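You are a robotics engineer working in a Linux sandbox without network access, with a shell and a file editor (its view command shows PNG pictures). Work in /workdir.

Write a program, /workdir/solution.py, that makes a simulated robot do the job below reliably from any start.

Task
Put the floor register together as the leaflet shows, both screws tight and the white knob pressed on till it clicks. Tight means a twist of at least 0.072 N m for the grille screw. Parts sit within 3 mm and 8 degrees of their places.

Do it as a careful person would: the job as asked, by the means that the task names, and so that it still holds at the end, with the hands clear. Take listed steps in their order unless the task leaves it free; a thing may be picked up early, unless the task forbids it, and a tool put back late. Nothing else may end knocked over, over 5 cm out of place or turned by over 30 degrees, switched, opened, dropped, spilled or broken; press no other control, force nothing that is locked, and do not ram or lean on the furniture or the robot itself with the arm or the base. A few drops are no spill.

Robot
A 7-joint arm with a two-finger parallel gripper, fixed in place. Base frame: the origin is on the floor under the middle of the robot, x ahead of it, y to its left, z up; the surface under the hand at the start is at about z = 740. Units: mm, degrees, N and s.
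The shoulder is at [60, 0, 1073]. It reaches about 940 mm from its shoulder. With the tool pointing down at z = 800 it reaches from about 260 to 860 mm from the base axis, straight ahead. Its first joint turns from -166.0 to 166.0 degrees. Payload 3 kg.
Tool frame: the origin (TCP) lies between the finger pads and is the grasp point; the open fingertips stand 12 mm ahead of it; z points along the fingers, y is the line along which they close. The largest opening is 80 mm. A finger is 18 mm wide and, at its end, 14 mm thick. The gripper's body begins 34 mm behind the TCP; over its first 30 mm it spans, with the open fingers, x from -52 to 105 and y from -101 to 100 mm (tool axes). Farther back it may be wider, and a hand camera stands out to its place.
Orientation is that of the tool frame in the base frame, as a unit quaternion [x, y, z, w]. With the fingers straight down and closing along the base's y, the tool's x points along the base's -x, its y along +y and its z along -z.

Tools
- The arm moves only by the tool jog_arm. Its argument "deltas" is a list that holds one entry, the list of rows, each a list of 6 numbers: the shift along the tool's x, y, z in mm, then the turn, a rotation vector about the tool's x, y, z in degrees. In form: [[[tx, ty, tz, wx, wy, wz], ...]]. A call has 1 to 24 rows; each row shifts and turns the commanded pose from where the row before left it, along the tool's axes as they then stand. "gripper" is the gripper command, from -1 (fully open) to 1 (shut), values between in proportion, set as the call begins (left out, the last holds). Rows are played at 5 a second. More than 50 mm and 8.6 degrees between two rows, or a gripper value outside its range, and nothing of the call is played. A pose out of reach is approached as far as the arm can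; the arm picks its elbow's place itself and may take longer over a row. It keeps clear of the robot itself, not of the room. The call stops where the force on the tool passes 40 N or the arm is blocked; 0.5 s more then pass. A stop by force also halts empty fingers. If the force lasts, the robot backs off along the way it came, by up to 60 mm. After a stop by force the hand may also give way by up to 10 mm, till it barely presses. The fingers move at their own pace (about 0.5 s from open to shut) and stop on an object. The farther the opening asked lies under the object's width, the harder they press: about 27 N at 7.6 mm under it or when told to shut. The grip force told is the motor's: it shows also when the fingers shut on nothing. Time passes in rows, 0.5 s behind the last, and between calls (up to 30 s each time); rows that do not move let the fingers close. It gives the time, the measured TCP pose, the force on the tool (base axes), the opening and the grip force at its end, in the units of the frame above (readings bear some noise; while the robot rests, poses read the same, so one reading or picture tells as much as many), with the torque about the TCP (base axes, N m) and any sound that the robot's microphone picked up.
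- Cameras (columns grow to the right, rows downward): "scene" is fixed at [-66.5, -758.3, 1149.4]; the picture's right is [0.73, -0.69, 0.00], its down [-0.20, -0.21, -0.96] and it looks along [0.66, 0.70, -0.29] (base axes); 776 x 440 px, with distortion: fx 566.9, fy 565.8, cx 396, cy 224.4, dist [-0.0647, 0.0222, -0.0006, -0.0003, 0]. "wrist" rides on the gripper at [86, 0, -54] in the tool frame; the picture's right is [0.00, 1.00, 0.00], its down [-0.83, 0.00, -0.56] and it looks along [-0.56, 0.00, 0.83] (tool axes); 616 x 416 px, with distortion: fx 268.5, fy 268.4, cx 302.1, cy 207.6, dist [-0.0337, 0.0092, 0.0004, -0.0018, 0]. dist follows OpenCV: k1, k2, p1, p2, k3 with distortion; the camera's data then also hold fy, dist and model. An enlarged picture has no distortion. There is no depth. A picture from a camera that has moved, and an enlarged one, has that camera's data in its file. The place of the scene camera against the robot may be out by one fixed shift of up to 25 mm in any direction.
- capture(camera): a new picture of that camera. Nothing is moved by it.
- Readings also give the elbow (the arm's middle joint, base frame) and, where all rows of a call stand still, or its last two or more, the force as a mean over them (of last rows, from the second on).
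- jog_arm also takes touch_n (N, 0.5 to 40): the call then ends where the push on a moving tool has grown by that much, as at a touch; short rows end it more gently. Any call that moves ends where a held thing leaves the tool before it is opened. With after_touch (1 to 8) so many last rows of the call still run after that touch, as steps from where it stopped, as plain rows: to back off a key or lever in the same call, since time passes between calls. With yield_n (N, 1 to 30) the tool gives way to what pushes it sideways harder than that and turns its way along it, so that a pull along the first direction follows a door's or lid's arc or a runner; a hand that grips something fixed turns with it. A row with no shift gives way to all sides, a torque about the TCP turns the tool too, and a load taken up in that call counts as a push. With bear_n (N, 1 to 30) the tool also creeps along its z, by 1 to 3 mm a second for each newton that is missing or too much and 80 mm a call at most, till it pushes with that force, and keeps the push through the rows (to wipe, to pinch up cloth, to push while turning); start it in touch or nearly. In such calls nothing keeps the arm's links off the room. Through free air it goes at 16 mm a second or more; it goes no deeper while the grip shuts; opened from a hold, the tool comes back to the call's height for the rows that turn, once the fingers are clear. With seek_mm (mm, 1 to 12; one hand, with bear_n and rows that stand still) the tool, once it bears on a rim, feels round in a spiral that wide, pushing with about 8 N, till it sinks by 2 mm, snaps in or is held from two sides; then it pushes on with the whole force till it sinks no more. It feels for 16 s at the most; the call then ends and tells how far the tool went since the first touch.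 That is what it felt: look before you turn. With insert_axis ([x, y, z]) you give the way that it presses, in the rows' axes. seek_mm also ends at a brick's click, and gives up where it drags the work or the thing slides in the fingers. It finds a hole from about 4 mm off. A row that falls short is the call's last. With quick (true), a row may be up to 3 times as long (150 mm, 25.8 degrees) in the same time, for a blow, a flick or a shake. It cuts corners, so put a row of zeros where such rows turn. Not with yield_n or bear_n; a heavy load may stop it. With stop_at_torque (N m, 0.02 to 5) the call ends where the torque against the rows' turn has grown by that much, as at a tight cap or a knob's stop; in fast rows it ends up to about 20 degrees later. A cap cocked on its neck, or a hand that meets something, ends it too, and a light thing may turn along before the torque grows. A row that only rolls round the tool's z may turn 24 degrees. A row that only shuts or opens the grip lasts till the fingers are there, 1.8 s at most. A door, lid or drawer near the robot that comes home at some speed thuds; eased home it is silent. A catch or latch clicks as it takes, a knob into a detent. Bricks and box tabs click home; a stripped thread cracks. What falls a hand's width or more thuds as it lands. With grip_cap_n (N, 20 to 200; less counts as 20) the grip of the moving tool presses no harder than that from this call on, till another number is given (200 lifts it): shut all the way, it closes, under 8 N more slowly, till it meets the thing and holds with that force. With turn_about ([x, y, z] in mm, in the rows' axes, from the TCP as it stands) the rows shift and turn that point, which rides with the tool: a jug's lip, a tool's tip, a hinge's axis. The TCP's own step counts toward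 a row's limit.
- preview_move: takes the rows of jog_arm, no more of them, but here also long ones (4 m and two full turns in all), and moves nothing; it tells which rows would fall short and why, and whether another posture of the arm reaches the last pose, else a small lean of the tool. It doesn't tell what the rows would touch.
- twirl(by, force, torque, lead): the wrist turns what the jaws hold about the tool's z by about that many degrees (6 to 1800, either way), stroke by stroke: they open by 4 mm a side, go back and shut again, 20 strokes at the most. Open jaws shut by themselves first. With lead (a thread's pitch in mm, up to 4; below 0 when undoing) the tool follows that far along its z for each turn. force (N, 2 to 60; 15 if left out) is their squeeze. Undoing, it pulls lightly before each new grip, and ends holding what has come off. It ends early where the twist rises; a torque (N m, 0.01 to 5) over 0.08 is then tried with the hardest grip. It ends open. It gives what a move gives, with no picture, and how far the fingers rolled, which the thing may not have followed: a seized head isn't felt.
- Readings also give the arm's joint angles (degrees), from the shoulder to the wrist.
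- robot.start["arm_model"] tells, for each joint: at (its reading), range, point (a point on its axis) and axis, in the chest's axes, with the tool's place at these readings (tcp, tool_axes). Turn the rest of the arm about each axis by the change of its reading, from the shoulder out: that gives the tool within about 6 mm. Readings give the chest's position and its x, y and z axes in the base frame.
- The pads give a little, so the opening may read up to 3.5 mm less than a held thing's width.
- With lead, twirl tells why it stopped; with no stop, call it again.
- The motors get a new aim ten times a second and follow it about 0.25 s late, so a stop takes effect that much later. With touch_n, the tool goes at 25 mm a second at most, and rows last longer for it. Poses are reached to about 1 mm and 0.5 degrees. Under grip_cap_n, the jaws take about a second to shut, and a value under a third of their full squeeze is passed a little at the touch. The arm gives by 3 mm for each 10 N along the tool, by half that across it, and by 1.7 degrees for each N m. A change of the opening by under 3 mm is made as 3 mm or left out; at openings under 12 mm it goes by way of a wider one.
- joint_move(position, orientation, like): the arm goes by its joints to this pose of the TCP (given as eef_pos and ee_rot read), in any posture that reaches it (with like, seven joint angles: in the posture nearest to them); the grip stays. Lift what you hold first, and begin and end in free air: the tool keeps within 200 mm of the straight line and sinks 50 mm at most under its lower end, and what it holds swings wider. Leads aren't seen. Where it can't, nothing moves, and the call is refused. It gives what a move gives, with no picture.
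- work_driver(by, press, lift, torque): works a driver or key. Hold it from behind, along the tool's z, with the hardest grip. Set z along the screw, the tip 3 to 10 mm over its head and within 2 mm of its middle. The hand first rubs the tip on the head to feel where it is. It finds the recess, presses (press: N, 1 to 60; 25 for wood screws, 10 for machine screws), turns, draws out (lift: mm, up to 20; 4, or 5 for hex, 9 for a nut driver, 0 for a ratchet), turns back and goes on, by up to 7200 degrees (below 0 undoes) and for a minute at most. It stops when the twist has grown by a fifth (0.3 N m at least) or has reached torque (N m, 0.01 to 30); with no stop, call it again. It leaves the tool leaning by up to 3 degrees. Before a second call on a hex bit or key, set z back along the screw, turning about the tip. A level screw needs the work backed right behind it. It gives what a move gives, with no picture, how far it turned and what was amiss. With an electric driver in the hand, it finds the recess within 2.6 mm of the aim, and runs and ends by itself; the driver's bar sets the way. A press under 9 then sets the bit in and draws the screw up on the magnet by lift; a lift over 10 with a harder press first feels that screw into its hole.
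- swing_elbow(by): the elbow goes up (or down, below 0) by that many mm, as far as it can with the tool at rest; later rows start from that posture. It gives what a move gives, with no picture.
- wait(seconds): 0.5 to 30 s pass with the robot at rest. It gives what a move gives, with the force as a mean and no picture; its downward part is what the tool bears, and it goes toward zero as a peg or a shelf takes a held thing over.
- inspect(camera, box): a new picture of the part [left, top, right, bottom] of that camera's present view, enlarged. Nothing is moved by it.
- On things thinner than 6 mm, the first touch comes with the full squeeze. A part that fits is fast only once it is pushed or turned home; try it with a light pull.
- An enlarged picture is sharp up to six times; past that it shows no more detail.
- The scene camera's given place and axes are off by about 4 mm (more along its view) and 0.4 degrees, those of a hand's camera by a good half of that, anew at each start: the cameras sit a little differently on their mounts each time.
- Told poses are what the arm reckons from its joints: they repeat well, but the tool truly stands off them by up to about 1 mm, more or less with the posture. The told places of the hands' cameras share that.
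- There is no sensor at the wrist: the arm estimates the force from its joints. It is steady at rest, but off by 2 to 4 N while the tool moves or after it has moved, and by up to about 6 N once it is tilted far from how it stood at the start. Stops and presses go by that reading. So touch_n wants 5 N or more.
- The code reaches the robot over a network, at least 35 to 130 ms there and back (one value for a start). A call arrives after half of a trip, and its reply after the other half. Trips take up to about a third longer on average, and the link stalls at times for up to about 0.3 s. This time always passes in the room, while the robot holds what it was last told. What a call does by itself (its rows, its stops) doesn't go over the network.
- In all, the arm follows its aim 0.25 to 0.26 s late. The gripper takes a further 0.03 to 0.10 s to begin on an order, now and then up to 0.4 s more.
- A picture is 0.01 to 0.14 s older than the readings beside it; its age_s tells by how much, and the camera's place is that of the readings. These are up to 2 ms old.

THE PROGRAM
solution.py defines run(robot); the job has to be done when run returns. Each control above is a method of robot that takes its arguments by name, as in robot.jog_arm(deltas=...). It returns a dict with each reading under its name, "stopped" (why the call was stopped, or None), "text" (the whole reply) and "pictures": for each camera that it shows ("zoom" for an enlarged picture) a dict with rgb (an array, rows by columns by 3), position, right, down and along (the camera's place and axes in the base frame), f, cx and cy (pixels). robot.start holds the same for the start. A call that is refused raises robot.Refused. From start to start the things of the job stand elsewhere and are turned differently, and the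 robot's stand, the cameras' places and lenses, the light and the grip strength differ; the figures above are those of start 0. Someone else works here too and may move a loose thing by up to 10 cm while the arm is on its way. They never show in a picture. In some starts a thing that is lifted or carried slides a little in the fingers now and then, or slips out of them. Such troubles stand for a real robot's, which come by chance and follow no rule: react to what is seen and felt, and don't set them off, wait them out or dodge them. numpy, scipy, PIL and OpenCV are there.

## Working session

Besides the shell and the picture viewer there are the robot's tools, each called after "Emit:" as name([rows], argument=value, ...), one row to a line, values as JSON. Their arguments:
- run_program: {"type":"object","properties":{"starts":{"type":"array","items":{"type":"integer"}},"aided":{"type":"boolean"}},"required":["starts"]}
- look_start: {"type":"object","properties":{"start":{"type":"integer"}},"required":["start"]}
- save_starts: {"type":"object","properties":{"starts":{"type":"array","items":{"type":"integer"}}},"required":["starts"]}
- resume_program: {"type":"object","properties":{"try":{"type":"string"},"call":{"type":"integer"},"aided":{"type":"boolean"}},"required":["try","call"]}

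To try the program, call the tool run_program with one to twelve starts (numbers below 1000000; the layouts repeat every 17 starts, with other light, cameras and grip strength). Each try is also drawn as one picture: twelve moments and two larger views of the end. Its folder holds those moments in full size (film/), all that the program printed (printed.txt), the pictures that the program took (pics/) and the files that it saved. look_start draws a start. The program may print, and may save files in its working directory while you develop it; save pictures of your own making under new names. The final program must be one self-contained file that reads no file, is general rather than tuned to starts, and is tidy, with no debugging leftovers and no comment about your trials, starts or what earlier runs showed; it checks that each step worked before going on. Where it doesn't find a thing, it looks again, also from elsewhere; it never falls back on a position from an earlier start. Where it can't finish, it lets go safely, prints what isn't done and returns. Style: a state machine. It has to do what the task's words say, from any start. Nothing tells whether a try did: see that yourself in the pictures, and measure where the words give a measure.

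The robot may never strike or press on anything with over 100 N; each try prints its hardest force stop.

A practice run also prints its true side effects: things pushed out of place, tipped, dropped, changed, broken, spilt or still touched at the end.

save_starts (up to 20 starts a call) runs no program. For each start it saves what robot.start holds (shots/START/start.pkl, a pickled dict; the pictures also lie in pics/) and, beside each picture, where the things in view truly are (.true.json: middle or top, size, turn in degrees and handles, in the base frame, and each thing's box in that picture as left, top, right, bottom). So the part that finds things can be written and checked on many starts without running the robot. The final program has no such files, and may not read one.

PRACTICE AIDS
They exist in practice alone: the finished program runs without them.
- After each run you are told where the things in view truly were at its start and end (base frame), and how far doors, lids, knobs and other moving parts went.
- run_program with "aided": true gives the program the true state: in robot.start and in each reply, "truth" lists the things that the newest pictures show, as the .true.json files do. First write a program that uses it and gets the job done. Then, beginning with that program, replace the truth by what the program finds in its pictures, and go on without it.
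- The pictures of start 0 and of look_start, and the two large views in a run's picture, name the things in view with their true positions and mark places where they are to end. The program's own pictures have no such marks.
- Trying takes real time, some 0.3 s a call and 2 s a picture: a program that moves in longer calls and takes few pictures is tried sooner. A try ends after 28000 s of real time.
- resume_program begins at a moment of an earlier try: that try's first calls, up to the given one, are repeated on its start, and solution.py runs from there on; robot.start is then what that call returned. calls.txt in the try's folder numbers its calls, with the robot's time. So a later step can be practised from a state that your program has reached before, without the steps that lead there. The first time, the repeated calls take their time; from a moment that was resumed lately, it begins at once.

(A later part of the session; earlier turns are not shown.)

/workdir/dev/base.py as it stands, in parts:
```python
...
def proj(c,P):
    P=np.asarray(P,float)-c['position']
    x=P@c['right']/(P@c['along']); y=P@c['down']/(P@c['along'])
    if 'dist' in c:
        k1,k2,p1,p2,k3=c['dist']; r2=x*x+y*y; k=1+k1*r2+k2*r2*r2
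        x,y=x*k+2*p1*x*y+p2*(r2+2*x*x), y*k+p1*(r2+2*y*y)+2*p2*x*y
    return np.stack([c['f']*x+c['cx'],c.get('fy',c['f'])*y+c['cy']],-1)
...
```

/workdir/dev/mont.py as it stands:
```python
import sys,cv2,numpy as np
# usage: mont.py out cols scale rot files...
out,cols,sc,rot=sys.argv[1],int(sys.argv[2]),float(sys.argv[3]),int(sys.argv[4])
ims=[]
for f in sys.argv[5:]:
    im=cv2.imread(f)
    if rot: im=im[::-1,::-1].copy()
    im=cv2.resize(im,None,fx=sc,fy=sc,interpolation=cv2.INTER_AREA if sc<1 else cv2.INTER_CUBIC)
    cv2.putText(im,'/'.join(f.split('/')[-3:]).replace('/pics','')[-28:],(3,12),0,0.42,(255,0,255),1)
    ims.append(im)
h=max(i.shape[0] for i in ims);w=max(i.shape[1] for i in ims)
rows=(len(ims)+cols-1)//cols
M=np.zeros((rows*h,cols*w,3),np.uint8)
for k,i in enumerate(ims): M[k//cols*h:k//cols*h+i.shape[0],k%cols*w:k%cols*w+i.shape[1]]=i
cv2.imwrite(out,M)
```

View /tmp/m1.png

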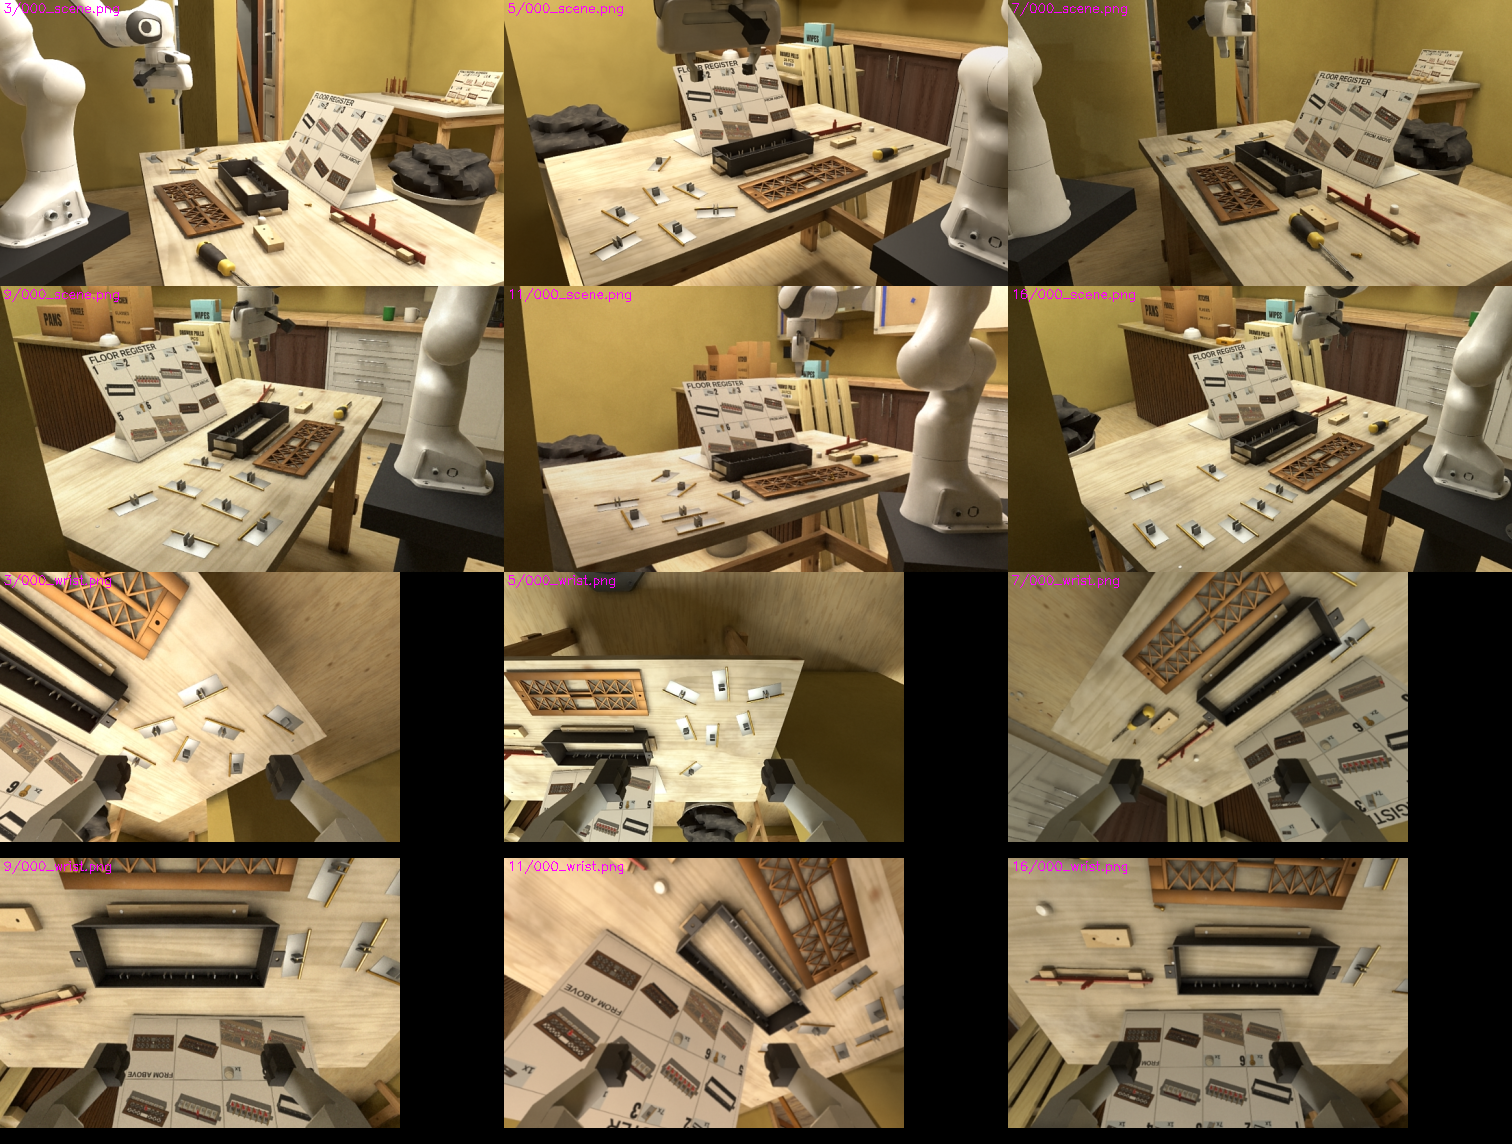

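```bash
cd /workdir; cat > dev/tools.py <<'E'
import json,cv2,numpy as np,glob,sys
np.set_printoptions(precision=2,suppress=True,linewidth=160)
def load(f):
    c=json.load(open(f.replace('.png','.json')))
    for k in ('position','right','down','along','dist'):
        if k in c: c[k]=np.array(c[k],float)
    c['rgb']=cv2.imread(f)[:,:,::-1].copy()
    return c
def ray(c,u,v):
    d=c['along']+c['right']*(u-c['cx'])/c['f']+c['down']*(v-c['cy'])/c['f']
    return d/np.linalg.norm(d)
def mray(c,u,v,col,row,sc=1.2):
    """from montage coords (rotated 180)"""
    h,w=c['rgb'].shape[:2]
    u=(u-col*round(w*sc)+.5)/sc-.5; v=(v-row*round(h*sc)+.5)/sc-.5
    return ray(c,w-1-u,h-1-v)
def hit(c,d,ax,val):
    return c['position']+d*(val-c['position'][ax])/d[ax]
def tri(cs,ds):
    A=sum(np.eye(3)-np.outer(d,d) for d in ds); b=sum((np.eye(3)-np.outer(d,d))@c['position'] for c,d in zip(cs,ds))
    return np.linalg.solve(A,b)
E
python3 - <<'E'
import sys; sys.path.insert(0,'dev')
from tools import *
from scipy.spatial.transform import Rotation as Rot
P=lambda n: load(f'runs/005_start0/pics/{n:03d}_zoom.png')
c=P(3); print('frame corners top'); 
for u,v in [(42,135),(683,132),(686,361),(43,365),(21,250),(706,246),(727,218),(727,274)]: print(hit(c,mray(c,u,v,0,0),2,796))
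c2=P(7)
for a,b in [((42,135),(815,129)),((683,132),(1399,129)),((686,361),(1457,324)),((43,365),(758,323)),((21,250),(769,217)),((706,246),(1447,217))]:
    print('tri',tri([c,c2],[mray(c,*a,0,0),mray(c2,*b,1,0)]))
print('posts near row at z 774'); 
for u in (79,104,159,184,239,265,319,345,399,426,479,506,560,587): print(hit(c,mray(c,u,342,0,0),2,774))
c3=P(10)
print('tri post top inner',tri([c,c3],[mray(c,318,163,0,0),mray(c3,204,741,0,1)]))
for u,v in [(204,711),(293,711),(473,711),(560,711),(300,567),(300,768)]: print('on wall',hit(c3,mray(c3,u,v,0,1),0,647))
for u,v in [(200,741),(210,741),(229,768),(231,797),(207,797),(274,797),(273,768),(288,741),(298,741)]: print('post face',hit(c3,mray(c3,u,v,0,1),0,640))
for u,v in [(300,835),(300,848)]: print('ledge',hit(c3,mray(c3,u,v,0,1),0,633))
c=P(21)
for u,v in [(214,157),(214,334),(342,157),(361,157),(261,245),(298,245),(279,226),(279,265)]: print('tabL',hit(c,mray(c,u,v,0,0),2,796))
c=P(25)
for u,v in [(1253,143),(1253,320),(1126,143),(1107,143),(1170,232),(1210,232),(1190,212),(1190,252)]: print('tabR',hit(c,mray(c,u,v,1,0),2,796))
def loc(p,o,yaw): return Rot.from_euler('z',-yaw,degrees=True).apply(p-np.array(o))
c=P(28)
for u,v,z in [(96,831,743),(631,837,743),(363,819,743),(363,850,743),(136,639,743),(593,645,743),(331,699,761),(398,700,761),(330,789,761),(391,789,761),(336,745,761),(350,745,754),(378,745,754),(364,734,754),(364,755,754)]: print('louv',loc(hit(c,mray(c,u,v,0,1),2,z),[470,352,740],-12))
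c2=P(32)
for a,b in [((96,831),(813,848)),((631,837),(1392,846)),((136,639),(886,713)),((593,645),(1319,712)),((331,699),(1069,678)),((398,700),(1136,678)),((330,789),(1067,740)),((364,745),(1102,747))]:
    print('tri',loc(tri([c,c2],[mray(c,*a,0,1),mray(c2,*b,1,1)]),[470,352,740],-12))
c=P(44)
for u,v in [(27,113),(706,114),(706,380),(27,379),(50,246),(683,246),(310,226),(310,237),(310,256),(310,267),(426,267),(310,155),(310,337),(84,337),(652,337),(70,337),(665,337),(158,300),(232,300),(306,300)]: print('grille',loc(hit(c,mray(c,u,v,0,0),2,751),[430,14,740],-82))
c=P(58)
def onplane(c,d,o,yaw,y):
    R=Rot.from_euler('z',-yaw,degrees=True); p=R.apply(c['position']-np.array(o)); d=R.apply(d); return p+d*(y-p[1])/d[1]
for u,v in [(333,1082),(382,1082),(334,1145),(295,1145),(421,1145),(299,1296),(340,1373),(375,1373),(339,1401),(640,1374),(673,1374),(44,1371),(77,1371),(345,1068)]: print('bar',onplane(c,mray(c,u,v,0,2),[724,-330,740],-78,-2))
E
```

```text
frame corners top
[651.16 205.08 796.  ]
[ 651.1  -104.18  796.  ]
[ 540.66 -104.82  796.  ]
[540.32 204.9  796.  ]
[595.74 215.34 796.  ]
[ 596.02 -114.87  796.  ]
[ 609.48 -125.11  796.  ]
[ 582.47 -124.9   796.  ]
tri [651.28 205.38 795.3 ]
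tri [ 651.22 -104.63  795.33]
tri [ 540.4  -105.63  794.75]
tri [540.25 205.09 795.58]
tri [595.78 215.13 795.83]
tri [ 596.   -115.33  795.59]
posts near row at z 774
[548.12 197.6  774.  ]
[548.06 184.69 774.  ]
[547.91 156.3  774.  ]
[547.85 143.39 774.  ]
[547.7 115.  774. ]
[547.63 101.57 774.  ]
[547.49  73.68 774.  ]
[547.42  60.26 774.  ]
[547.28  32.36 774.  ]
[547.21  18.42 774.  ]
[547.07  -8.96 774.  ]
[547.   -22.91 774.  ]
[546.86 -50.81 774.  ]
[546.78 -64.77 774.  ]
tri post top inner [641.02  74.05 766.74]
on wall [647.    74.19 767.13]
on wall [647.    59.94 767.21]
on wall [647.    31.12 767.39]
on wall [647.    17.21 767.47]
on wall [647.    57.74 798.23]
on wall [647.    59.32 752.71]
post face [640.    74.18 767.97]
post face [640.    72.62 767.98]
post face [640.    70.15 761.29]
post face [640.    70.39 753.71]
post face [640.    74.34 753.68]
post face [640.    63.32 753.75]
post face [640.    63.1  761.33]
post face [640.    60.42 768.06]
post face [640.    58.86 768.07]
ledge [633.    58.83 752.8 ]
ledge [633.    58.96 749.2 ]
tabL [610.26 223.17 796.  ]
tabL [582.03 223.29 796.  ]
tabL [610.18 202.76 796.  ]
tabL [610.17 199.73 796.  ]
tabL [596.2  215.74 796.  ]
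tabL [596.18 209.84 796.  ]
tabL [599.22 212.85 796.  ]
tabL [593.   212.88 796.  ]
tabR [ 610.17 -123.7   796.  ]
tabR [ 582.02 -123.61  796.  ]
tabR [ 610.24 -103.51  796.  ]
tabR [ 610.25 -100.48  796.  ]
tabR [ 596.07 -110.45  796.  ]
tabR [ 596.05 -116.82  796.  ]
tabR [ 599.24 -113.65  796.  ]
tabR [ 592.88 -113.62  796.  ]
louv [-16.26  51.96   3.  ]
louv [-17.02 -53.26   3.  ]
louv [-13.69  -0.53   3.  ]
louv [-19.79  -0.56   3.  ]
louv [21.54 44.28  3.  ]
louv [ 20.73 -45.67   3.  ]
louv [ 9.12  5.34 21.  ]
louv [ 8.99 -6.84 21.  ]
louv [-7.24  5.46 21.  ]
louv [-7.2  -5.63 21.  ]
louv [ 0.76  4.4  21.  ]
louv [ 0.8   1.94 14.  ]
louv [ 0.82 -3.31 14.  ]
louv [ 2.88 -0.67 14.  ]
louv [-1.06 -0.69 14.  ]
tri [-16.31  52.23   2.97]
tri [-17.04 -53.43   3.28]
tri [21.71 44.74  1.09]
tri [ 20.87 -46.08   1.27]
tri [ 9.09  5.36 21.69]
tri [ 8.96 -7.01 21.69]
tri [-7.23  5.43 21.47]
tri [ 0.82 -0.7  11.53]
grille [-176.81   70.1    11.  ]
grille [177.    69.03  11.  ]
grille [177.05 -69.73  11.  ]
grille [-177.33  -68.55   11.  ]
grille [-165.08    0.81   11.  ]
grille [165.02   0.25  11.  ]
grille [-29.53  11.01  11.  ]
grille [-29.54   5.27  11.  ]
grille [-29.56  -4.63  11.  ]
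grille [-29.57 -10.37  11.  ]
grille [ 30.93 -10.48  11.  ]
grille [-29.45  48.    11.  ]
grille [-29.65 -46.89  11.  ]
grille [-147.53  -46.68   11.  ]
grille [148.85 -47.22  11.  ]
grille [-154.83  -46.67   11.  ]
grille [155.63 -47.23  11.  ]
grille [-108.88  -27.45   11.  ]
grille [-70.29 -27.51  11.  ]
grille [-31.7  -27.58  11.  ]
bar [-2.51 -2.   58.65]
bar [ 3.61 -2.   58.67]
bar [-2.47 -2.   49.48]
bar [-7.48 -2.   49.46]
bar [ 8.71 -2.   49.53]
bar [-7.52 -2.   25.19]
bar [-1.96 -2.   11.4 ]
bar [ 3.05 -2.   11.43]
bar [-2.15 -2.    6.11]
bar [41.04 -2.   11.42]
bar [45.77 -2.   11.44]
bar [-44.37  -2.    11.58]
bar [-39.64  -2.    11.6 ]
bar [-1.   -2.   60.62]
```

```bash
cd /workdir; cat > dev/base.py <<'E'
import numpy as np, cv2, math, pickle
from scipy.spatial.transform import Rotation as Rot
np.set_printoptions(precision=2,suppress=True,linewidth=160)
def pose(r):
    return np.array(r['eef_pos'],float), Rot.from_quat(r['ee_rot']).as_matrix()
def rz(a): return Rot.from_euler('z',a,degrees=True).as_matrix()
def down(yaw, tilt=0.0):
    R0=np.array([[-1,0,0],[0,1,0],[0,0,-1.]])
    return rz(yaw)@Rot.from_euler('y',-tilt,degrees=True).as_matrix()@R0
def wrap(a): return (a+180)%360-180
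def yaw_of(R): return math.degrees(math.atan2(-R[0,1],R[1,1]))
def rows_to(p,R,p2,R2,step=45,astep=8):
    y0=yaw_of(R); az=math.degrees(math.atan2(p[1],p[0])); y0=az+45+wrap(y0-az-45)
    y1=yaw_of(R2); az=math.degrees(math.atan2(p2[1],p2[0])); y1=az+45+wrap(y1-az-45)
    rv=Rot.from_matrix((rz(-y0)@R).T@(rz(-y1)@R2)).as_rotvec(degrees=True)
    n=max(1,int(math.ceil(max(np.linalg.norm(p2-p)/step,(np.linalg.norm(rv)+abs(y1-y0))/astep))))
    rows=[];Rc=R.copy()
    for i in range(1,n+1):
        Rn=rz((y1-y0)*i/n)@R@Rot.from_rotvec(rv*i/n,degrees=True).as_matrix()
        rows.append([float(v) for v in np.r_[Rc.T@(p2-p)/n,Rot.from_matrix(Rc.T@Rn).as_rotvec(degrees=True)]]);Rc=Rn
    return rows
def brief(r):
    return ' | '.join(l for l in r['text'].split('\n') if not l.startswith(('chest','elbow','joint','ee_rot','truth')))
class A:
    def __init__(s,robot):
        s.r=robot;s.last=robot.start
    def jog(s,rows,tag='',**kw):
        s.last=s.r.jog_arm(deltas=[rows],**kw)
        if tag or s.last['stopped']: print(tag,brief(s.last))
        return s.last
    def go(s,p2,R2=None,step=45,astep=8,tag='',**kw):
        p,R=pose(s.last)
        rows=rows_to(p,R,np.array(p2,float),R if R2 is None else R2,step,astep)
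        for i in range(0,len(rows),24):
            s.jog(rows[i:i+24],tag,**kw)
            if s.last['stopped']: break
        return s.last
    def fine(s,p2,R2,tag='',**kw):
        s.go(p2,R2,**kw)
        for i in range(3):
            p,R=pose(s.last)
            if np.linalg.norm(p-p2)<.3 or s.last['stopped']: break
            s.go(p2,R2)
        if tag: print(tag,i,pose(s.last)[0]-p2)
    def grip(s,w,tag='',n=3,**kw):
        return s.jog([[0.]*6]*n,tag,gripper=1-w/40,**kw)
    def p(s): return pose(s.last)[0]
    def R(s): return pose(s.last)[1]
    def zoom(s,T,half,cam='wrist'):
        p,R=pose(s.last); c=s.r.start['pictures'][cam]
        if cam=='wrist': c=dict(c,position=p+R@CAM_T,right=R[:,1],along=R@CAM_A,down=R@np.array([-.8273,0,-.5618]))
        u,v=proj(c,T); h=half/np.linalg.norm(c['position']-T)*c['f']; H,W=c['rgb'].shape[:2]
        return s.r.inspect(camera=cam,box=[int(max(0,u-h)),int(max(0,v-h*H/W)),int(min(W,u+h)),int(min(H,v+h*H/W))])
CAM_T=np.array([86.,0,-54.5]); CAM_A=np.array([-0.5618,0,0.8273])
def proj(c,P):
    P=np.asarray(P,float)-c['position']
    x=P@c['right']/(P@c['along']); y=P@c['down']/(P@c['along'])
    if 'dist' in c:
        k1,k2,p1,p2,k3=c['dist']; r2=x*x+y*y; k=1+k1*r2+k2*r2*r2
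        x,y=x*k+2*p1*x*y+p2*(r2+2*x*x), y*k+p1*(r2+2*y*y)+2*p2*x*y
    return np.stack([c['f']*x+c['cx'],c.get('fy',c['f'])*y+c['cy']],-1)
def view(a,T,dist,yaw,elev,half=None):
    R=down(yaw,55.8-elev); T=np.array(T,float)
    p=T-R@CAM_A*dist-R@CAM_T
    a.go(p,R); a.last=a.r.wait(seconds=0.5)
    if half is None: return a.r.capture(camera='wrist')
    return a.zoom(T,half)
def things(r,name): return [t for t in r['truth'] if t['name']==name]
def pick_yaw(y,p,per=180):
    az=math.degrees(math.atan2(p[1],p[0]))
    return az+20+((y-az-20+per/2)%per-per/2)
E
cat dev/base.py > solution.py; cat >> solution.py <<'E'
def run(robot):
    a=A(robot); T=robot.start
    print(type(T['truth']))
    if isinstance(T['truth'],dict): T=dict(truth=T['truth']['things'])
    F=things(T,'register frame')[0]; fo=np.array(F['centre'][:2]+[740.]); fy=F['yaw']
    for k,L in enumerate(things(T,'louver')):
        c=np.array(L['centre'][:2]+[758.]); y=pick_yaw(L['yaw'],c); flip=wrap(y-L['yaw'])
        a.go(c+[0,0,110],down(y),gripper=1-28/40,tag='over')
        a.fine(c+[0,0,30],down(y),tag='hover')
        if k==0: robot.capture(camera='wrist')
        a.fine(c,down(y),step=15,tag='down')
        a.grip(0,'grip')
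        a.go(c+[0,0,110],tag='lift')
        if k==0: robot.capture(camera='wrist')
        d=fo+rz(fy)@[-126+42*k,0,31]; R=down(fy+flip)
        a.go(d+[0,0,100],R)
        a.fine(d+[0,0,50],R,tag='above')
        if k in(0,1,6): robot.capture(camera='wrist')
        a.go(d+[0,0,-4],R,step=5,touch_n=6,tag='insert')
        if k in(0,1,6): robot.capture(camera='wrist')
        a.grip(28,'open')
        a.go(d+[0,0,100])
    r=view(a,fo+[0,0,30],330,0,90,190)
    print(things(r,'louver'))
E
```

```text
(no output)
```

Emit:
run_program(starts=[0], aided=true)

```text
start 0: the program ran to its end; ended at 180 s after 140 calls; force stops 0; side effects: none; picture: runs/006_start0/film.png
truly, at the start (base frame, mm): louver middle [441.0, 244.0, 750.0], turned -100.0 degrees; louver middle [470.0, 352.0, 750.0], turned -12.0 degrees; louver middle [382.0, 431.0, 750.0], turned 5.0 degrees; louver middle [496.0, 496.0, 750.0], turned -97.0 degrees; louver middle [652.0, 516.0, 750.0], turned -4.0 degrees; louver middle [687.0, 314.0, 750.0], turned 178.0 degrees; louver middle [592.0, 370.0, 750.0], turned 55.0 degrees; tie bar middle [724.0, -330.0, 772.0], turned -78.0 degrees; floor grille middle [430.0, 14.0, 745.0], turned -82.0 degrees; grille screw middle [697.0, -75.0, 744.0], turned -172.0 degrees; grille screw middle [485.0, -121.0, 754.0], turned 120.0 degrees; slide knob middle [588.0, -339.0, 749.0], turned 116.0 degrees; register frame middle [595.0, 50.0, 768.0], turned -90.0 degrees; screw block middle [540.0, -240.0, 749.0], turned -90.0 degrees; cross screwdriver middle [403.0, -293.0, 755.0], turned -83.0 degrees; leaflet middle [867.0, 34.0, 873.0], turned -89.0 degrees
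truly, at the end (base frame, mm): louver middle [595.0, 176.0, 762.0], turned -90.0 degrees; louver middle [595.0, 134.0, 762.0], turned -90.0 degrees; louver middle [595.0, 92.0, 762.0], turned -90.0 degrees; louver middle [596.0, 50.0, 762.0], turned -90.0 degrees; louver middle [595.0, 8.0, 762.0], turned -90.0 degrees; louver middle [595.0, -34.0, 762.0], turned -90.0 degrees; louver middle [595.0, -76.0, 762.0], turned -90.0 degrees; tie bar middle [724.0, -330.0, 772.0], turned -78.0 degrees; floor grille middle [430.0, 14.0, 745.0], turned -82.0 degrees; grille screw middle [697.0, -75.0, 744.0], turned -172.0 degrees; grille screw middle [485.0, -121.0, 754.0], turned 120.0 degrees; slide knob middle [588.0, -339.0, 749.0], turned 116.0 degrees; register frame middle [595.0, 50.0, 768.0], turned -90.0 degrees; leaflet middle [867.0, 34.0, 873.0], turned -89.0 degrees; screw block middle [540.0, -240.0, 749.0], turned -90.0 degrees

insert time_s: 147.2 | eef_pos: [594.9, -34.0, 769.8] | ft_force: [0.6, 1.9, 0.5] | torque: [-0.32, -0.09, 0.09] | grip_width: 11.7 | finger_force: 26.8 | stopped in row 11: the force on the tool changed by as much as was asked; the commanded pose now lies on the row's line, as far along as the tool got
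open time_s: 148.6 | eef_pos: [594.0, -33.0, 769.6] | ft_force: [0.8, 1.7, 0.0] | mean force: [0.84, 1.73, 0.11] | torque: [-0.33, -0.05, 0.14] | grip_width: 27.6 | finger_force: 0.1
over time_s: 152.2 | eef_pos: [595.1, 370.5, 868.6] | ft_force: [0.6, 1.0, 0.1] | torque: [-0.29, -0.01, -0.07] | grip_width: 27.6 | finger_force: 0.1
hover 2 [0.1 0.3 0.1]
down 2 [-0.3 -0.4  0.9]
grip time_s: 160.4 | eef_pos: [591.8, 369.6, 758.9] | ft_force: [-0.4, 0.8, -0.7] | mean force: [-0.31, 0.85, -0.7] | torque: [-0.17, -0.01, -0.22] | grip_width: 11.7 | finger_force: 27.3
lift time_s: 161.6 | eef_pos: [591.4, 369.9, 867.5] | ft_force: [0.2, 0.8, -1.1] | torque: [-0.36, 0.09, -0.15] | grip_width: 11.7 | finger_force: 26.8
above 2 [-0.3  0.1 -0.4]
insert time_s: 172.6 | eef_pos: [595.4, -75.9, 771.0] | ft_force: [1.0, 1.1, -0.4] | torque: [-0.22, -0.09, -0.08] | grip_width: 11.7 | finger_force: 26.9 | stopped in row 11: the force on the tool changed by as much as was asked; the commanded pose now lies on the row's line, as far along as the tool got
open time_s: 174.1 | eef_pos: [595.4, -75.9, 771.0] | ft_force: [0.8, 0.3, -0.1] | mean force: [0.71, 0.28, -0.26] | torque: [-0.25, -0.02, -0.12] | grip_width: 27.6 | finger_force: 0.1
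[{'name': 'louver', 'centre': [595.0, 176.0, 762.0], 'size': [40.0, 102.0, 21.0], 'yaw': -90.0, 'tilt': 0, 'foot_top_z': [752.0, 773.0]}, {'name': 'louver', 'centre': [595.0, 134.0, 762.0], 'size': [40.0, 102.0, 21.0], 'yaw': -90.0, 'tilt': 0, 'foot_top_z': [752.0, 773.0]}, {'name': 'louver', 'centre': [595.0, 92.0, 762.0], 'size': [40.0, 102.0, 21.0], 'yaw': -90.0, 'tilt': 0, 'foot_top_z': [752.0, 773.0]}, {'name': 'louver', 'centre': [596.0, 50.0, 762.0], 'size': [40.0, 102.0, 21.0], 'yaw': -90.0, 'tilt': 0, 'foot_top_z': [752.0, 773.0]}, {'name': 'louver', 'centre': [595.0, 8.0, 762.0], 'size': [40.0, 102.0, 21.0], 'yaw': -90.0, 'tilt': 0, 'foot_top_z': [752.0, 773.0]}, {'name': 'louver', 'centre': [595.0, -34.0, 762.0], 'size': [40.0, 102.0, 21.0], 'yaw': -90.0, 'tilt': 0, 'foot_top_z': [752.0, 773.0]}, {'name': 'louver', 'centre': [595.0, -76.0, 762.0], 'size': [40.0, 102.0, 21.0], 'yaw': -90.0, 'tilt': 0, 'foot_top_z': [752.0, 773.0]}]
```

```bash
cd /workdir; head -20 runs/006_start0/printed.txt | cut -c1-230; grep -E '^(hover|down|above)' runs/006_start0/printed.txt | tr '\n' ';'; F=($(ls runs/006_start0/pics/*wrist.png)); python3 dev/mont.py /tmp/m1.png 2 1.1 1 ${F[@]:1:4} ${F[8]} runs/006_start0/pics/*zoom.png
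```

```text
<class 'list'>
over time_s: 2.9 | eef_pos: [440.6, 244.7, 867.9] | ft_force: [0.5, 1.2, 0.1] | torque: [-0.47, 0.18, -0.13] | grip_width: 27.6 | finger_force: 0.1
hover 2 [ 0.2 -0.4 -0.4]
down 2 [-0.1 -0.2  0.1]
grip time_s: 11.1 | eef_pos: [440.8, 243.7, 758.0] | ft_force: [-0.1, 1.1, 0.2] | mean force: [0.37, 1.27, -1.04] | torque: [-0.32, 0.08, -0.1] | grip_width: 11.7 | finger_force: 26.7
lift time_s: 12.3 | eef_pos: [440.5, 244.1, 868.1] | ft_force: [0.0, 1.2, -0.9] | torque: [-0.25, 0.02, -0.09] | grip_width: 11.7 | finger_force: 26.7
above 2 [-0.2 -0.2 -0.4]
insert time_s: 21.8 | eef_pos: [595.1, 176.3, 769.9] | ft_force: [-0.7, 1.9, -0.1] | torque: [-0.45, -0.15, -0.11] | grip_width: 11.7 | finger_force: 27.6 | stopped in row 11: the force on the tool changed by as much as was asked;
open time_s: 23.3 | eef_pos: [595.1, 176.3, 769.9] | ft_force: [-0.4, 1.9, -0.6] | mean force: [-0.47, 1.97, -0.56] | torque: [-0.46, -0.09, -0.11] | grip_width: 27.6 | finger_force: 0.1
over time_s: 27.7 | eef_pos: [471.0, 352.2, 868.7] | ft_force: [2.6, 1.1, -1.7] | torque: [-0.25, 0.23, -0.07] | grip_width: 27.6 | finger_force: 0.0
hover 2 [-0.1  0.4 -0.8]
down 2 [0.1 1.  0.1]
grip time_s: 35.8 | eef_pos: [470.1, 352.6, 757.9] | ft_force: [-1.1, 1.3, -0.2] | mean force: [-1.14, 1.29, 0.13] | torque: [-0.23, -0.19, 0.01] | grip_width: 11.7 | finger_force: 26.4
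lift time_s: 36.9 | eef_pos: [469.8, 351.9, 868.5] | ft_force: [1.7, 1.7, -0.8] | torque: [-0.37, 0.12, -0.21] | grip_width: 11.7 | finger_force: 27.0
above 2 [-0.2  0.  -0.1]
insert time_s: 45.4 | eef_pos: [595.2, 133.9, 769.7] | ft_force: [-0.6, 1.7, 1.6] | torque: [-0.41, 0.17, -0.2] | grip_width: 11.7 | finger_force: 27.2 | stopped in row 11: the force on the tool changed by as much as was asked; th
open time_s: 46.9 | eef_pos: [595.2, 133.9, 769.6] | ft_force: [0.1, 1.7, 0.2] | mean force: [0.04, 1.77, 0.16] | torque: [-0.36, 0.07, -0.19] | grip_width: 27.6 | finger_force: 0.0
over time_s: 51.1 | eef_pos: [382.9, 433.0, 868.1] | ft_force: [0.2, 0.5, -0.7] | torque: [-0.21, 0.0, -0.11] | grip_width: 27.6 | finger_force: 0.0
hover 2 [0.4 0.1 1.2]
down 2 [0.  0.3 0.2]
hover 2 [ 0.2 -0.4 -0.4];down 2 [-0.1 -0.2  0.1];above 2 [-0.2 -0.2 -0.4];hover 2 [-0.1  0.4 -0.8];down 2 [0.1 1.  0.1];above 2 [-0.2  0.  -0.1];hover 2 [0.4 0.1 1.2];down 2 [0.  0.3 0.2];above 2 [ 0.4  0.5 -0.3];hover 0 [-0.1  0.1 -0.2];down 2 [ 0.2 -0.6 -0.3];above 2 [-0.3  0.1  0.2];hover 2 [-0.4 -0.9 -0.7];down 2 [ 0.  -0.1  0.7];above 2 [ 0.  -0.3 -0.5];hover 2 [ 0.1  0.4 -0.7];down 2 [-0.3  0.5 -0.2];above 2 [ 0.6  0.3 -0.1];hover 2 [0.1 0.3 0.1];down 2 [-0.3 -0.4  0.9];above 2 [-0.3  0.1 -0.4];
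```

View /tmp/m1.png

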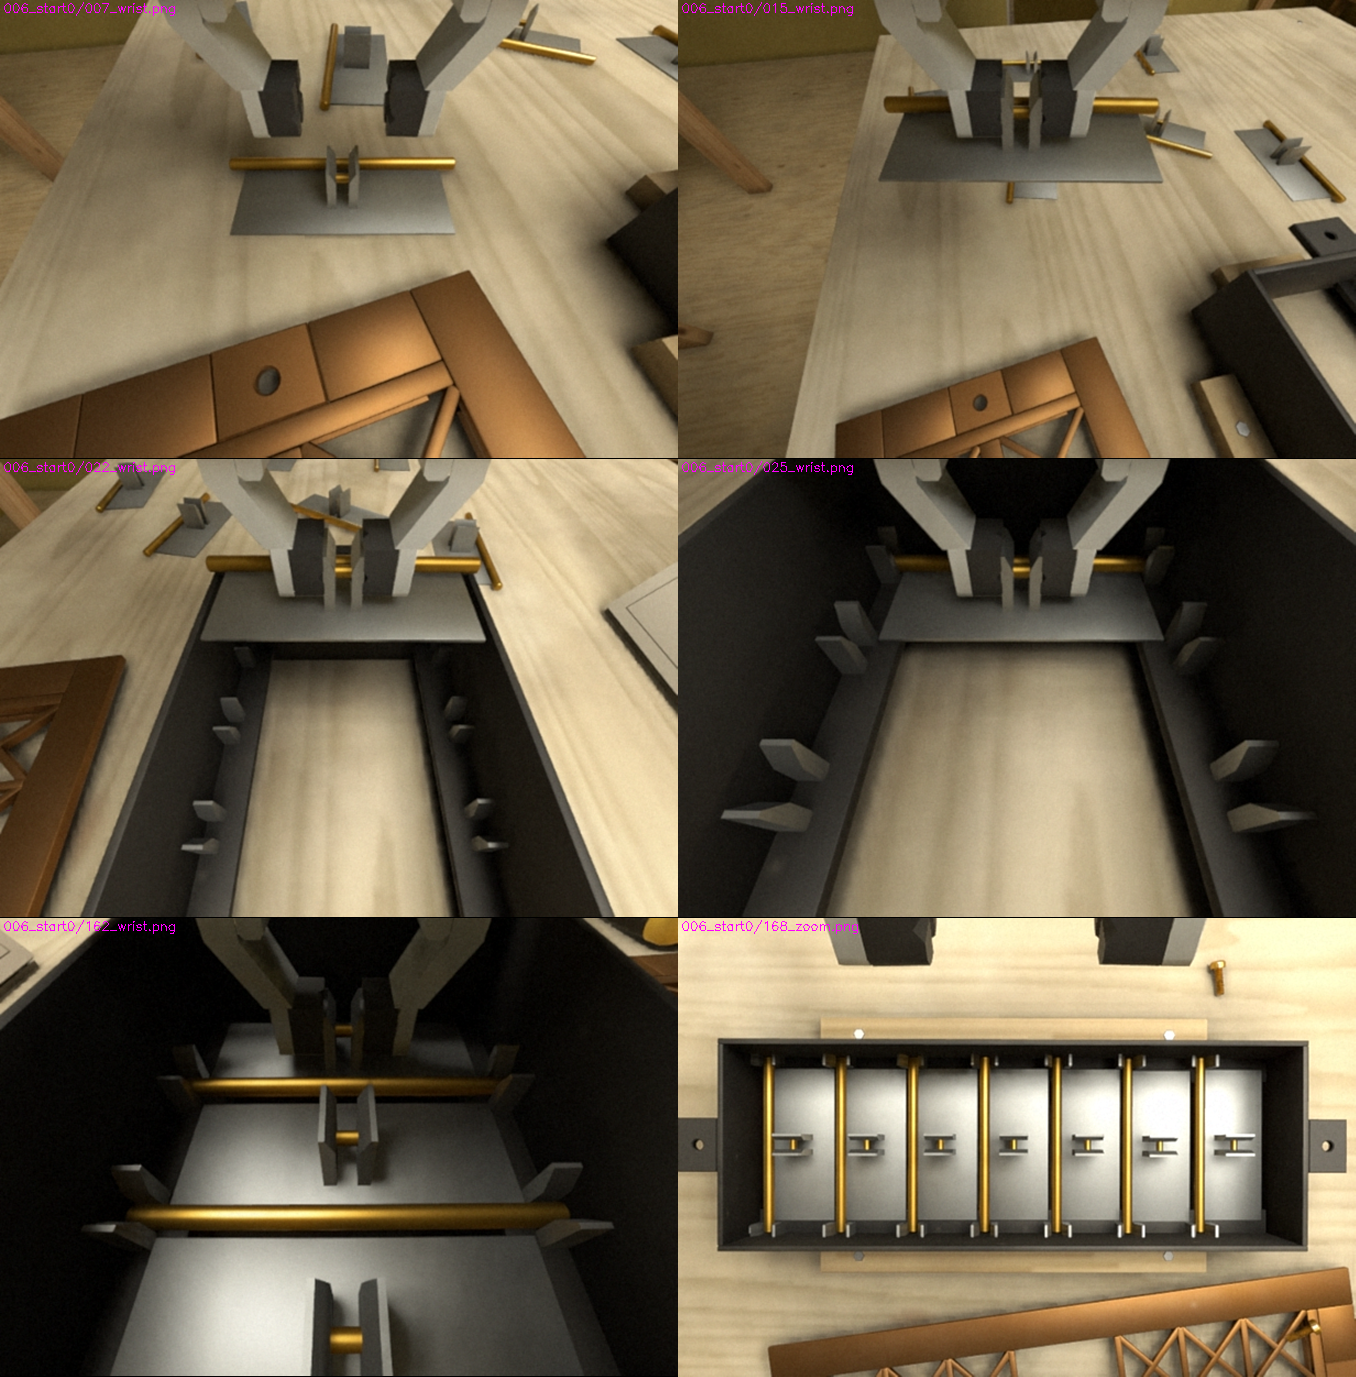

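```bash
cd /workdir; tail -3 runs/006_start0/calls.txt; cat dev/base.py > solution.py; cat >> solution.py <<'E'
def run(robot):
    a=A(robot)
    tgt=np.array([550,-100,900.]); R=down(0)
    def show(t):
        p,Q=pose(a.last); print(t,a.last['time_s'],p-tgt,Rot.from_matrix(R.T@Q).as_rotvec(degrees=True),a.last['eef_pos'],a.last['ee_rot'])
    a.go(tgt,R); show('go')
    for i in range(3): a.last=robot.wait(seconds=.5); show('wait')
    for i in range(3): a.jog([[0.]*6]); show('zero')
    for i in range(4): a.jog([[0,.3,0,0,0,0]]); show('y+.3')
    for i in range(4): a.jog([[0,-.3,0,0,0,0],[0.]*6]); show('y-.3')
    for i in range(3):
        a.jog([[0,30,0,0,0,0]]);a.jog([[0,-30,0,0,0,0]]); show('back'); a.last=robot.wait(seconds=.5); show('wait')
    for i in range(2):
        a.jog([[0,0,-30,0,0,8]]*4);a.jog([[0,0,30,0,0,-8]]*4); show('back'); a.last=robot.wait(seconds=.5); show('wait')
    for i in range(3):
        c=robot.capture(camera='wrist')['pictures']['wrist'];p,Q=pose(a.last); print(Q.T@(c['position']-p),Q.T@c['along']*100,Q.T@c['right']*100)
        a.go(tgt+[0,100*i,0],down(60*i)); a.last=robot.wait(seconds=.5)
    print(robot.preview_move(deltas=[[[400,0,0,0,0,0]]])['text'])
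    print(robot.preview_move(deltas=[[[-400,0,0,0,0,200]]]))
E
```

```text
138 179.2 s jog_arm
139 180.3 s wait
140 180.4 s inspect
```

Emit:
run_program(starts=[0])

```text
start 0: the program ran to its end; ended at 39 s after 41 calls; force stops 0; side effects: none; picture: runs/007_start0/film.png
truly, at the start (base frame, mm): louver middle [441.0, 244.0, 750.0], turned -100.0 degrees; louver middle [470.0, 352.0, 750.0], turned -12.0 degrees; louver middle [382.0, 431.0, 750.0], turned 5.0 degrees; louver middle [496.0, 496.0, 750.0], turned -97.0 degrees; louver middle [652.0, 516.0, 750.0], turned -4.0 degrees; louver middle [687.0, 314.0, 750.0], turned 178.0 degrees; louver middle [592.0, 370.0, 750.0], turned 55.0 degrees; tie bar middle [724.0, -330.0, 772.0], turned -78.0 degrees; floor grille middle [430.0, 14.0, 745.0], turned -82.0 degrees; grille screw middle [697.0, -75.0, 744.0], turned -172.0 degrees; grille screw middle [485.0, -121.0, 754.0], turned 120.0 degrees; slide knob middle [588.0, -339.0, 749.0], turned 116.0 degrees; register frame middle [595.0, 50.0, 768.0], turned -90.0 degrees; screw block middle [540.0, -240.0, 749.0], turned -90.0 degrees; cross screwdriver middle [403.0, -293.0, 755.0], turned -83.0 degrees; leaflet middle [867.0, 34.0, 873.0], turned -89.0 degrees
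truly, at the end (base frame, mm): louver middle [441.0, 244.0, 750.0], turned -100.0 degrees; louver middle [470.0, 352.0, 750.0], turned -12.0 degrees; louver middle [382.0, 431.0, 750.0], turned 5.0 degrees; louver middle [496.0, 496.0, 750.0], turned -97.0 degrees; louver middle [652.0, 516.0, 750.0], turned -4.0 degrees; louver middle [687.0, 314.0, 750.0], turned 178.0 degrees; louver middle [592.0, 370.0, 750.0], turned 55.0 degrees; tie bar middle [724.0, -330.0, 772.0], turned -78.0 degrees; floor grille middle [430.0, 14.0, 745.0], turned -82.0 degrees; grille screw middle [697.0, -75.0, 744.0], turned -172.0 degrees; grille screw middle [485.0, -121.0, 754.0], turned 120.0 degrees; slide knob middle [588.0, -339.0, 749.0], turned 116.0 degrees; register frame middle [595.0, 50.0, 768.0], turned -90.0 degrees; leaflet middle [867.0, 34.0, 873.0], turned -89.0 degrees; screw block middle [540.0, -240.0, 749.0], turned -90.0 degrees; cross screwdriver middle [403.0, -293.0, 755.0], turned -83.0 degrees
go 1.4 [ 0.2 -0.3  0.2] [0.   0.11 0.11] [550.2, -100.3, 900.2] [0.001, 1.0, 0.0, -0.001]
wait 2.5 [-0.1 -0.1  0. ] [0. 0. 0.] [549.9, -100.1, 900.0] [0.0, 1.0, 0.0, 0.0]
wait 3.5 [-0.1 -0.1  0. ] [0. 0. 0.] [549.9, -100.1, 900.0] [0.0, 1.0, 0.0, 0.0]
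wait 4.6 [-0.1 -0.1  0. ] [0. 0. 0.] [549.9, -100.1, 900.0] [0.0, 1.0, 0.0, 0.0]
zero 5.4 [-0.1 -0.1  0. ] [0. 0. 0.] [549.9, -100.1, 900.0] [0.0, 1.0, 0.0, 0.0]
zero 6.2 [-0.1 -0.1  0. ] [0. 0. 0.] [549.9, -100.1, 900.0] [0.0, 1.0, 0.0, 0.0]
zero 7.0 [-0.1 -0.1  0. ] [0. 0. 0.] [549.9, -100.1, 900.0] [0.0, 1.0, 0.0, 0.0]
y+.3 7.8 [-0.1 -0.1  0. ] [0. 0. 0.] [549.9, -100.1, 900.0] [0.0, 1.0, 0.0, 0.0]
y+.3 8.6 [-0.1 -0.1  0. ] [0. 0. 0.] [549.9, -100.1, 900.0] [0.0, 1.0, 0.0, 0.0]
y+.3 9.3 [ 0.   0.7 -0.2] [0. 0. 0.] [550.0, -99.3, 899.8] [0.0, 1.0, 0.0, 0.0]
y+.3 10.2 [ 0.   0.5 -0.3] [0. 0. 0.] [550.0, -99.5, 899.7] [0.0, 1.0, 0.0, 0.0]
y-.3 11.2 [ 0.   0.5 -0.3] [0. 0. 0.] [550.0, -99.5, 899.7] [0.0, 1.0, 0.0, 0.0]
y-.3 12.1 [ 0.   0.5 -0.3] [0. 0. 0.] [550.0, -99.5, 899.7] [0.0, 1.0, 0.0, 0.0]
y-.3 13.1 [ 0.   0.5 -0.3] [0. 0. 0.] [550.0, -99.5, 899.7] [0.0, 1.0, 0.0, 0.0]
y-.3 14.1 [ 0.   0.5 -0.3] [0. 0. 0.] [550.0, -99.5, 899.7] [0.0, 1.0, 0.0, 0.0]
back 15.7 [ 0.2 -0.1 -0.1] [-0.11  0.    0.  ] [550.2, -100.1, 899.9] [0.0, 1.0, 0.001, 0.0]
wait 16.8 [ 0.  -0.1 -0.2] [0. 0. 0.] [550.0, -100.1, 899.8] [0.0, 1.0, 0.0, 0.0]
back 18.4 [-0.1 -0.5 -0.2] [-0.11  0.    0.  ] [549.9, -100.5, 899.8] [0.0, 1.0, 0.001, 0.0]
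wait 19.5 [-0.2 -0.2 -0.4] [0. 0. 0.] [549.8, -100.2, 899.6] [0.0, 1.0, 0.0, 0.0]
back 21.2 [-0.7 -0.2  0.2] [-0.11  0.    0.  ] [549.3, -100.2, 900.2] [0.0, 1.0, 0.001, 0.0]
wait 22.3 [-0.8  0.1  0.2] [0. 0. 0.] [549.2, -99.9, 900.2] [0.0, 1.0, 0.0, 0.0]
back 25.2 [ 0.  -0.1  0.3] [-0.23  0.   -0.23] [550.0, -100.1, 900.3] [-0.002, 1.0, 0.002, 0.0]
wait 26.3 [0.  0.  0.3] [-0.23  0.11 -0.11] [550.0, -100.0, 900.3] [-0.001, 1.0, 0.002, -0.001]
back 29.1 [0.7 0.1 0. ] [ 0.11  0.23 -0.11] [550.7, -99.9, 900.0] [-0.001, 1.0, -0.001, -0.002]
wait 30.2 [0.2 0.1 0. ] [0.11 0.23 0.23] [550.2, -99.9, 900.0] [0.002, 1.0, -0.001, -0.002]
[ 85.61  -1.15 -54.36] [-56.23  -0.03  82.69] [  0.09 100.     0.1 ]
[ 85.49  -1.07 -54.65] [-56.08  -0.09  82.8 ] [ -0.03 100.     0.08]
[ 86.51  -0.5  -54.81] [-56.08   0.07  82.8 ] [ -0.05 100.    -0.12]
every row is in reach
{'stopped': None, 'text': 'every row is in reach', 'every row is in reach': '', 'pictures': {}}
```

```bash
cd /workdir; python3 - <<'E'
s=open('dev/base.py').read()
i=s.index('class A:'); j=s.index('CAM_T=np')
s=s[:i]+'''class A:
    def __init__(s,robot):
        s.r=robot;s.last=robot.start; s.cp,s.cR=pose(s.last)
    def sync(s,r,tag=''):
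        s.last=r; s.cp,s.cR=pose(r)
        if tag: print(tag,brief(r))
    def jog(s,rows,tag='',**kw):
        s.last=s.r.jog_arm(deltas=[rows],**kw)
        for w in rows:
            s.cp=s.cp+s.cR@w[:3]; s.cR=s.cR@Rot.from_rotvec(w[3:],degrees=True).as_matrix()
        if s.last['stopped'] or 'bear_n' in kw or 'yield_n' in kw: s.cp,s.cR=pose(s.last)
        if tag or s.last['stopped']: print(tag,brief(s.last))
        return s.last
    def go(s,p2,R2=None,step=45,astep=8,tag='',**kw):
        rows=rows_to(s.cp,s.cR,np.array(p2,float),s.cR if R2 is None else R2,step,astep)
        for i in range(0,len(rows),24):
            s.jog(rows[i:i+24],tag,**kw)
            if s.last['stopped']: break
        return s.last
    def fine(s,p2,R2,tag='',**kw):
        s.go(p2,R2,**kw); s.jog([[0.]*6])
        if tag: print(tag,pose(s.last)[0]-p2)
    def grip(s,w,tag='',n=3,**kw):
        return s.jog([[0.]*6]*n,tag,gripper=1-w/40,**kw)
    def p(s): return pose(s.last)[0]
    def R(s): return pose(s.last)[1]
    def zoom(s,T,half):
        p,R=pose(s.last)
        c=dict(f=268.5,cx=302.1,cy=207.6,position=p+R@CAM_T,right=R[:,1],along=R@CAM_A,down=R@np.array([-.8273,0,-.5618]))
        u,v=proj(c,T); h=half/np.linalg.norm(c['position']-T)*c['f']; H,W=416,616
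        return s.r.inspect(camera='wrist',box=[int(max(0,u-h)),int(max(0,v-h*H/W)),int(min(W,u+h)),int(min(H,v+h*H/W))])
    def szoom(s,T,half,c=None):
        c=c or dict(position=np.array([-66.5,-758.3,1149.4]),right=np.array([0.7266,-0.6871,0.0]),down=np.array([-0.1969,-0.2082,-0.9581]),along=np.array([0.6583,0.6961,-0.2866]),f=566.9,cx=396,cy=224.4,dist=[-0.0647,0.0222,-0.0006,-0.0003,0])
        u,v=proj(c,T); h=half/np.linalg.norm(c['position']-T)*c['f']; H,W=440,776
        return s.r.inspect(camera='scene',box=[int(max(0,u-h)),int(max(0,v-h*H/W)),int(min(W,u+h)),int(min(H,v+h*H/W))])
'''+s[j:]
open('dev/base.py','w').write(s)
E
cat dev/base.py > solution.py; cat >> solution.py <<'E'
def run(robot):
    a=A(robot)
    fo=np.array([595,50,740.]); fy=-90
    # tie bar
    c=np.array([724,-330,782.]); y=-78
    a.go([640,-250,920],down(y),gripper=1-25/40)
    a.fine(c+[0,0,60],down(y),tag='hover'); robot.capture(camera='wrist')
    a.fine(c,down(y),step=15,tag='down')
    a.grip(0,'grip')
    a.go(c+[0,0,110],step=25,tag='lift'); robot.capture(camera='wrist')
    d=fo+[0,0,56]
    a.go(d+[0,0,95],down(fy))
    a.fine(d+[0,0,20],down(fy),step=20,tag='above'); robot.capture(camera='wrist')
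    a.go(d+[0,0,-4],step=3,touch_n=7,tag='insert'); robot.capture(camera='wrist')
    a.grip(25,'open')
    a.go(d+[0,0,100])
    r=view(a,fo+[0,0,30],330,0,90,190); print(things(r,'tie bar'))
    r=view(a,fo+[0,0,30],230,0,70,70)
    # gripper pictures
    a.go([400,-400,950],down(136.6-180),gripper=0.5); a.szoom(a.p()+[0,0,50],190); a.szoom(a.p(),50)
    a.go([400,-400,950],down(46.6)); a.szoom(a.p()+[0,0,50],190); a.szoom(a.p(),50)
E
```

```text
(no output)
```

Emit:
resume_program(try="006_start0", call=139, aided=true)

```text
start 0: the program ran to its end; ended at 216 s after 29 calls; force stops 0; side effects: none; picture: runs/008_start0/film.png
truly, at the start (base frame, mm): louver middle [441.0, 244.0, 750.0], turned -100.0 degrees; louver middle [470.0, 352.0, 750.0], turned -12.0 degrees; louver middle [382.0, 431.0, 750.0], turned 5.0 degrees; louver middle [496.0, 496.0, 750.0], turned -97.0 degrees; louver middle [652.0, 516.0, 750.0], turned -4.0 degrees; louver middle [687.0, 314.0, 750.0], turned 178.0 degrees; louver middle [592.0, 370.0, 750.0], turned 55.0 degrees; tie bar middle [724.0, -330.0, 772.0], turned -78.0 degrees; floor grille middle [430.0, 14.0, 745.0], turned -82.0 degrees; grille screw middle [697.0, -75.0, 744.0], turned -172.0 degrees; grille screw middle [485.0, -121.0, 754.0], turned 120.0 degrees; slide knob middle [588.0, -339.0, 749.0], turned 116.0 degrees; register frame middle [595.0, 50.0, 768.0], turned -90.0 degrees; screw block middle [540.0, -240.0, 749.0], turned -90.0 degrees; cross screwdriver middle [403.0, -293.0, 755.0], turned -83.0 degrees; leaflet middle [867.0, 34.0, 873.0], turned -89.0 degrees
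truly, at the end (base frame, mm): louver middle [596.0, 50.0, 762.0], turned -90.0 degrees; louver middle [596.0, 8.0, 762.0], turned -90.0 degrees; louver middle [596.0, -34.0, 762.0], turned -90.0 degrees; tie bar middle [596.0, 50.0, 786.0], turned -90.0 degrees; floor grille middle [430.0, 14.0, 745.0], turned -82.0 degrees; grille screw middle [697.0, -75.0, 744.0], turned -172.0 degrees; grille screw middle [485.0, -121.0, 754.0], turned 120.0 degrees; slide knob middle [588.0, -339.0, 749.0], turned 116.0 degrees; cross screwdriver middle [403.0, -293.0, 755.0], turned -83.0 degrees; screw block middle [540.0, -240.0, 749.0], turned -90.0 degrees; slotted block middle [726.0, -330.0, 749.0], turned -78.0 degrees
hover [ 0.  1. -1.]
down [ 1.2  0.8 -1.2]
grip time_s: 189.8 | eef_pos: [725.1, -329.3, 780.9] | ft_force: [0.7, 0.3, 0.3] | mean force: [0.68, 0.44, 0.35] | torque: [-0.21, 0.21, -0.03] | grip_width: 3.9 | finger_force: 27.2
lift time_s: 191.4 | eef_pos: [724.7, -328.8, 891.3] | ft_force: [-0.9, 0.2, -1.7] | torque: [-0.32, -0.27, -0.2] | grip_width: 3.9 | finger_force: 26.8
above [ 0.5  0.5 -0.3]
insert time_s: 198.7 | eef_pos: [596.0, 50.5, 795.0] | ft_force: [0.0, 0.9, -1.1] | torque: [-0.01, 0.03, -0.1] | grip_width: 3.9 | finger_force: 26.9 | stopped in row 8: the force on the tool changed by as much as was asked; the commanded pose now lies on the row's line, as far along as the tool got
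open time_s: 200.2 | eef_pos: [596.0, 50.6, 795.0] | ft_force: [0.7, 0.7, -1.6] | mean force: [0.66, 0.82, -1.61] | torque: [-0.3, 0.0, -0.18] | grip_width: 25.0 | finger_force: 0.0
[{'name': 'tie bar', 'centre': [596.0, 50.0, 786.0], 'size': [276.0, 4.0, 54.0], 'yaw': -90.0, 'tilt': 0, 'foot_top_z': [759.0, 812.0]}]
```

```bash
cd /workdir; ls runs/008_start0/pics | grep png | tr '\n' ' '; W=($(ls runs/008_start0/pics/*wrist.png|tail -4)); Z=($(ls runs/008_start0/pics/*zoom.png|tail -6)); python3 dev/mont.py /tmp/m1.png 2 1 1 ${W[@]} ${Z[@]:0:2};  python3 dev/mont.py /tmp/m2.png 2 0.9 0 ${Z[@]:2:4}
```

```text
172_wrist.png 178_wrist.png 182_wrist.png 184_wrist.png 190_zoom.png 193_zoom.png 196_zoom.png 197_zoom.png 199_zoom.png 200_zoom.png 
```

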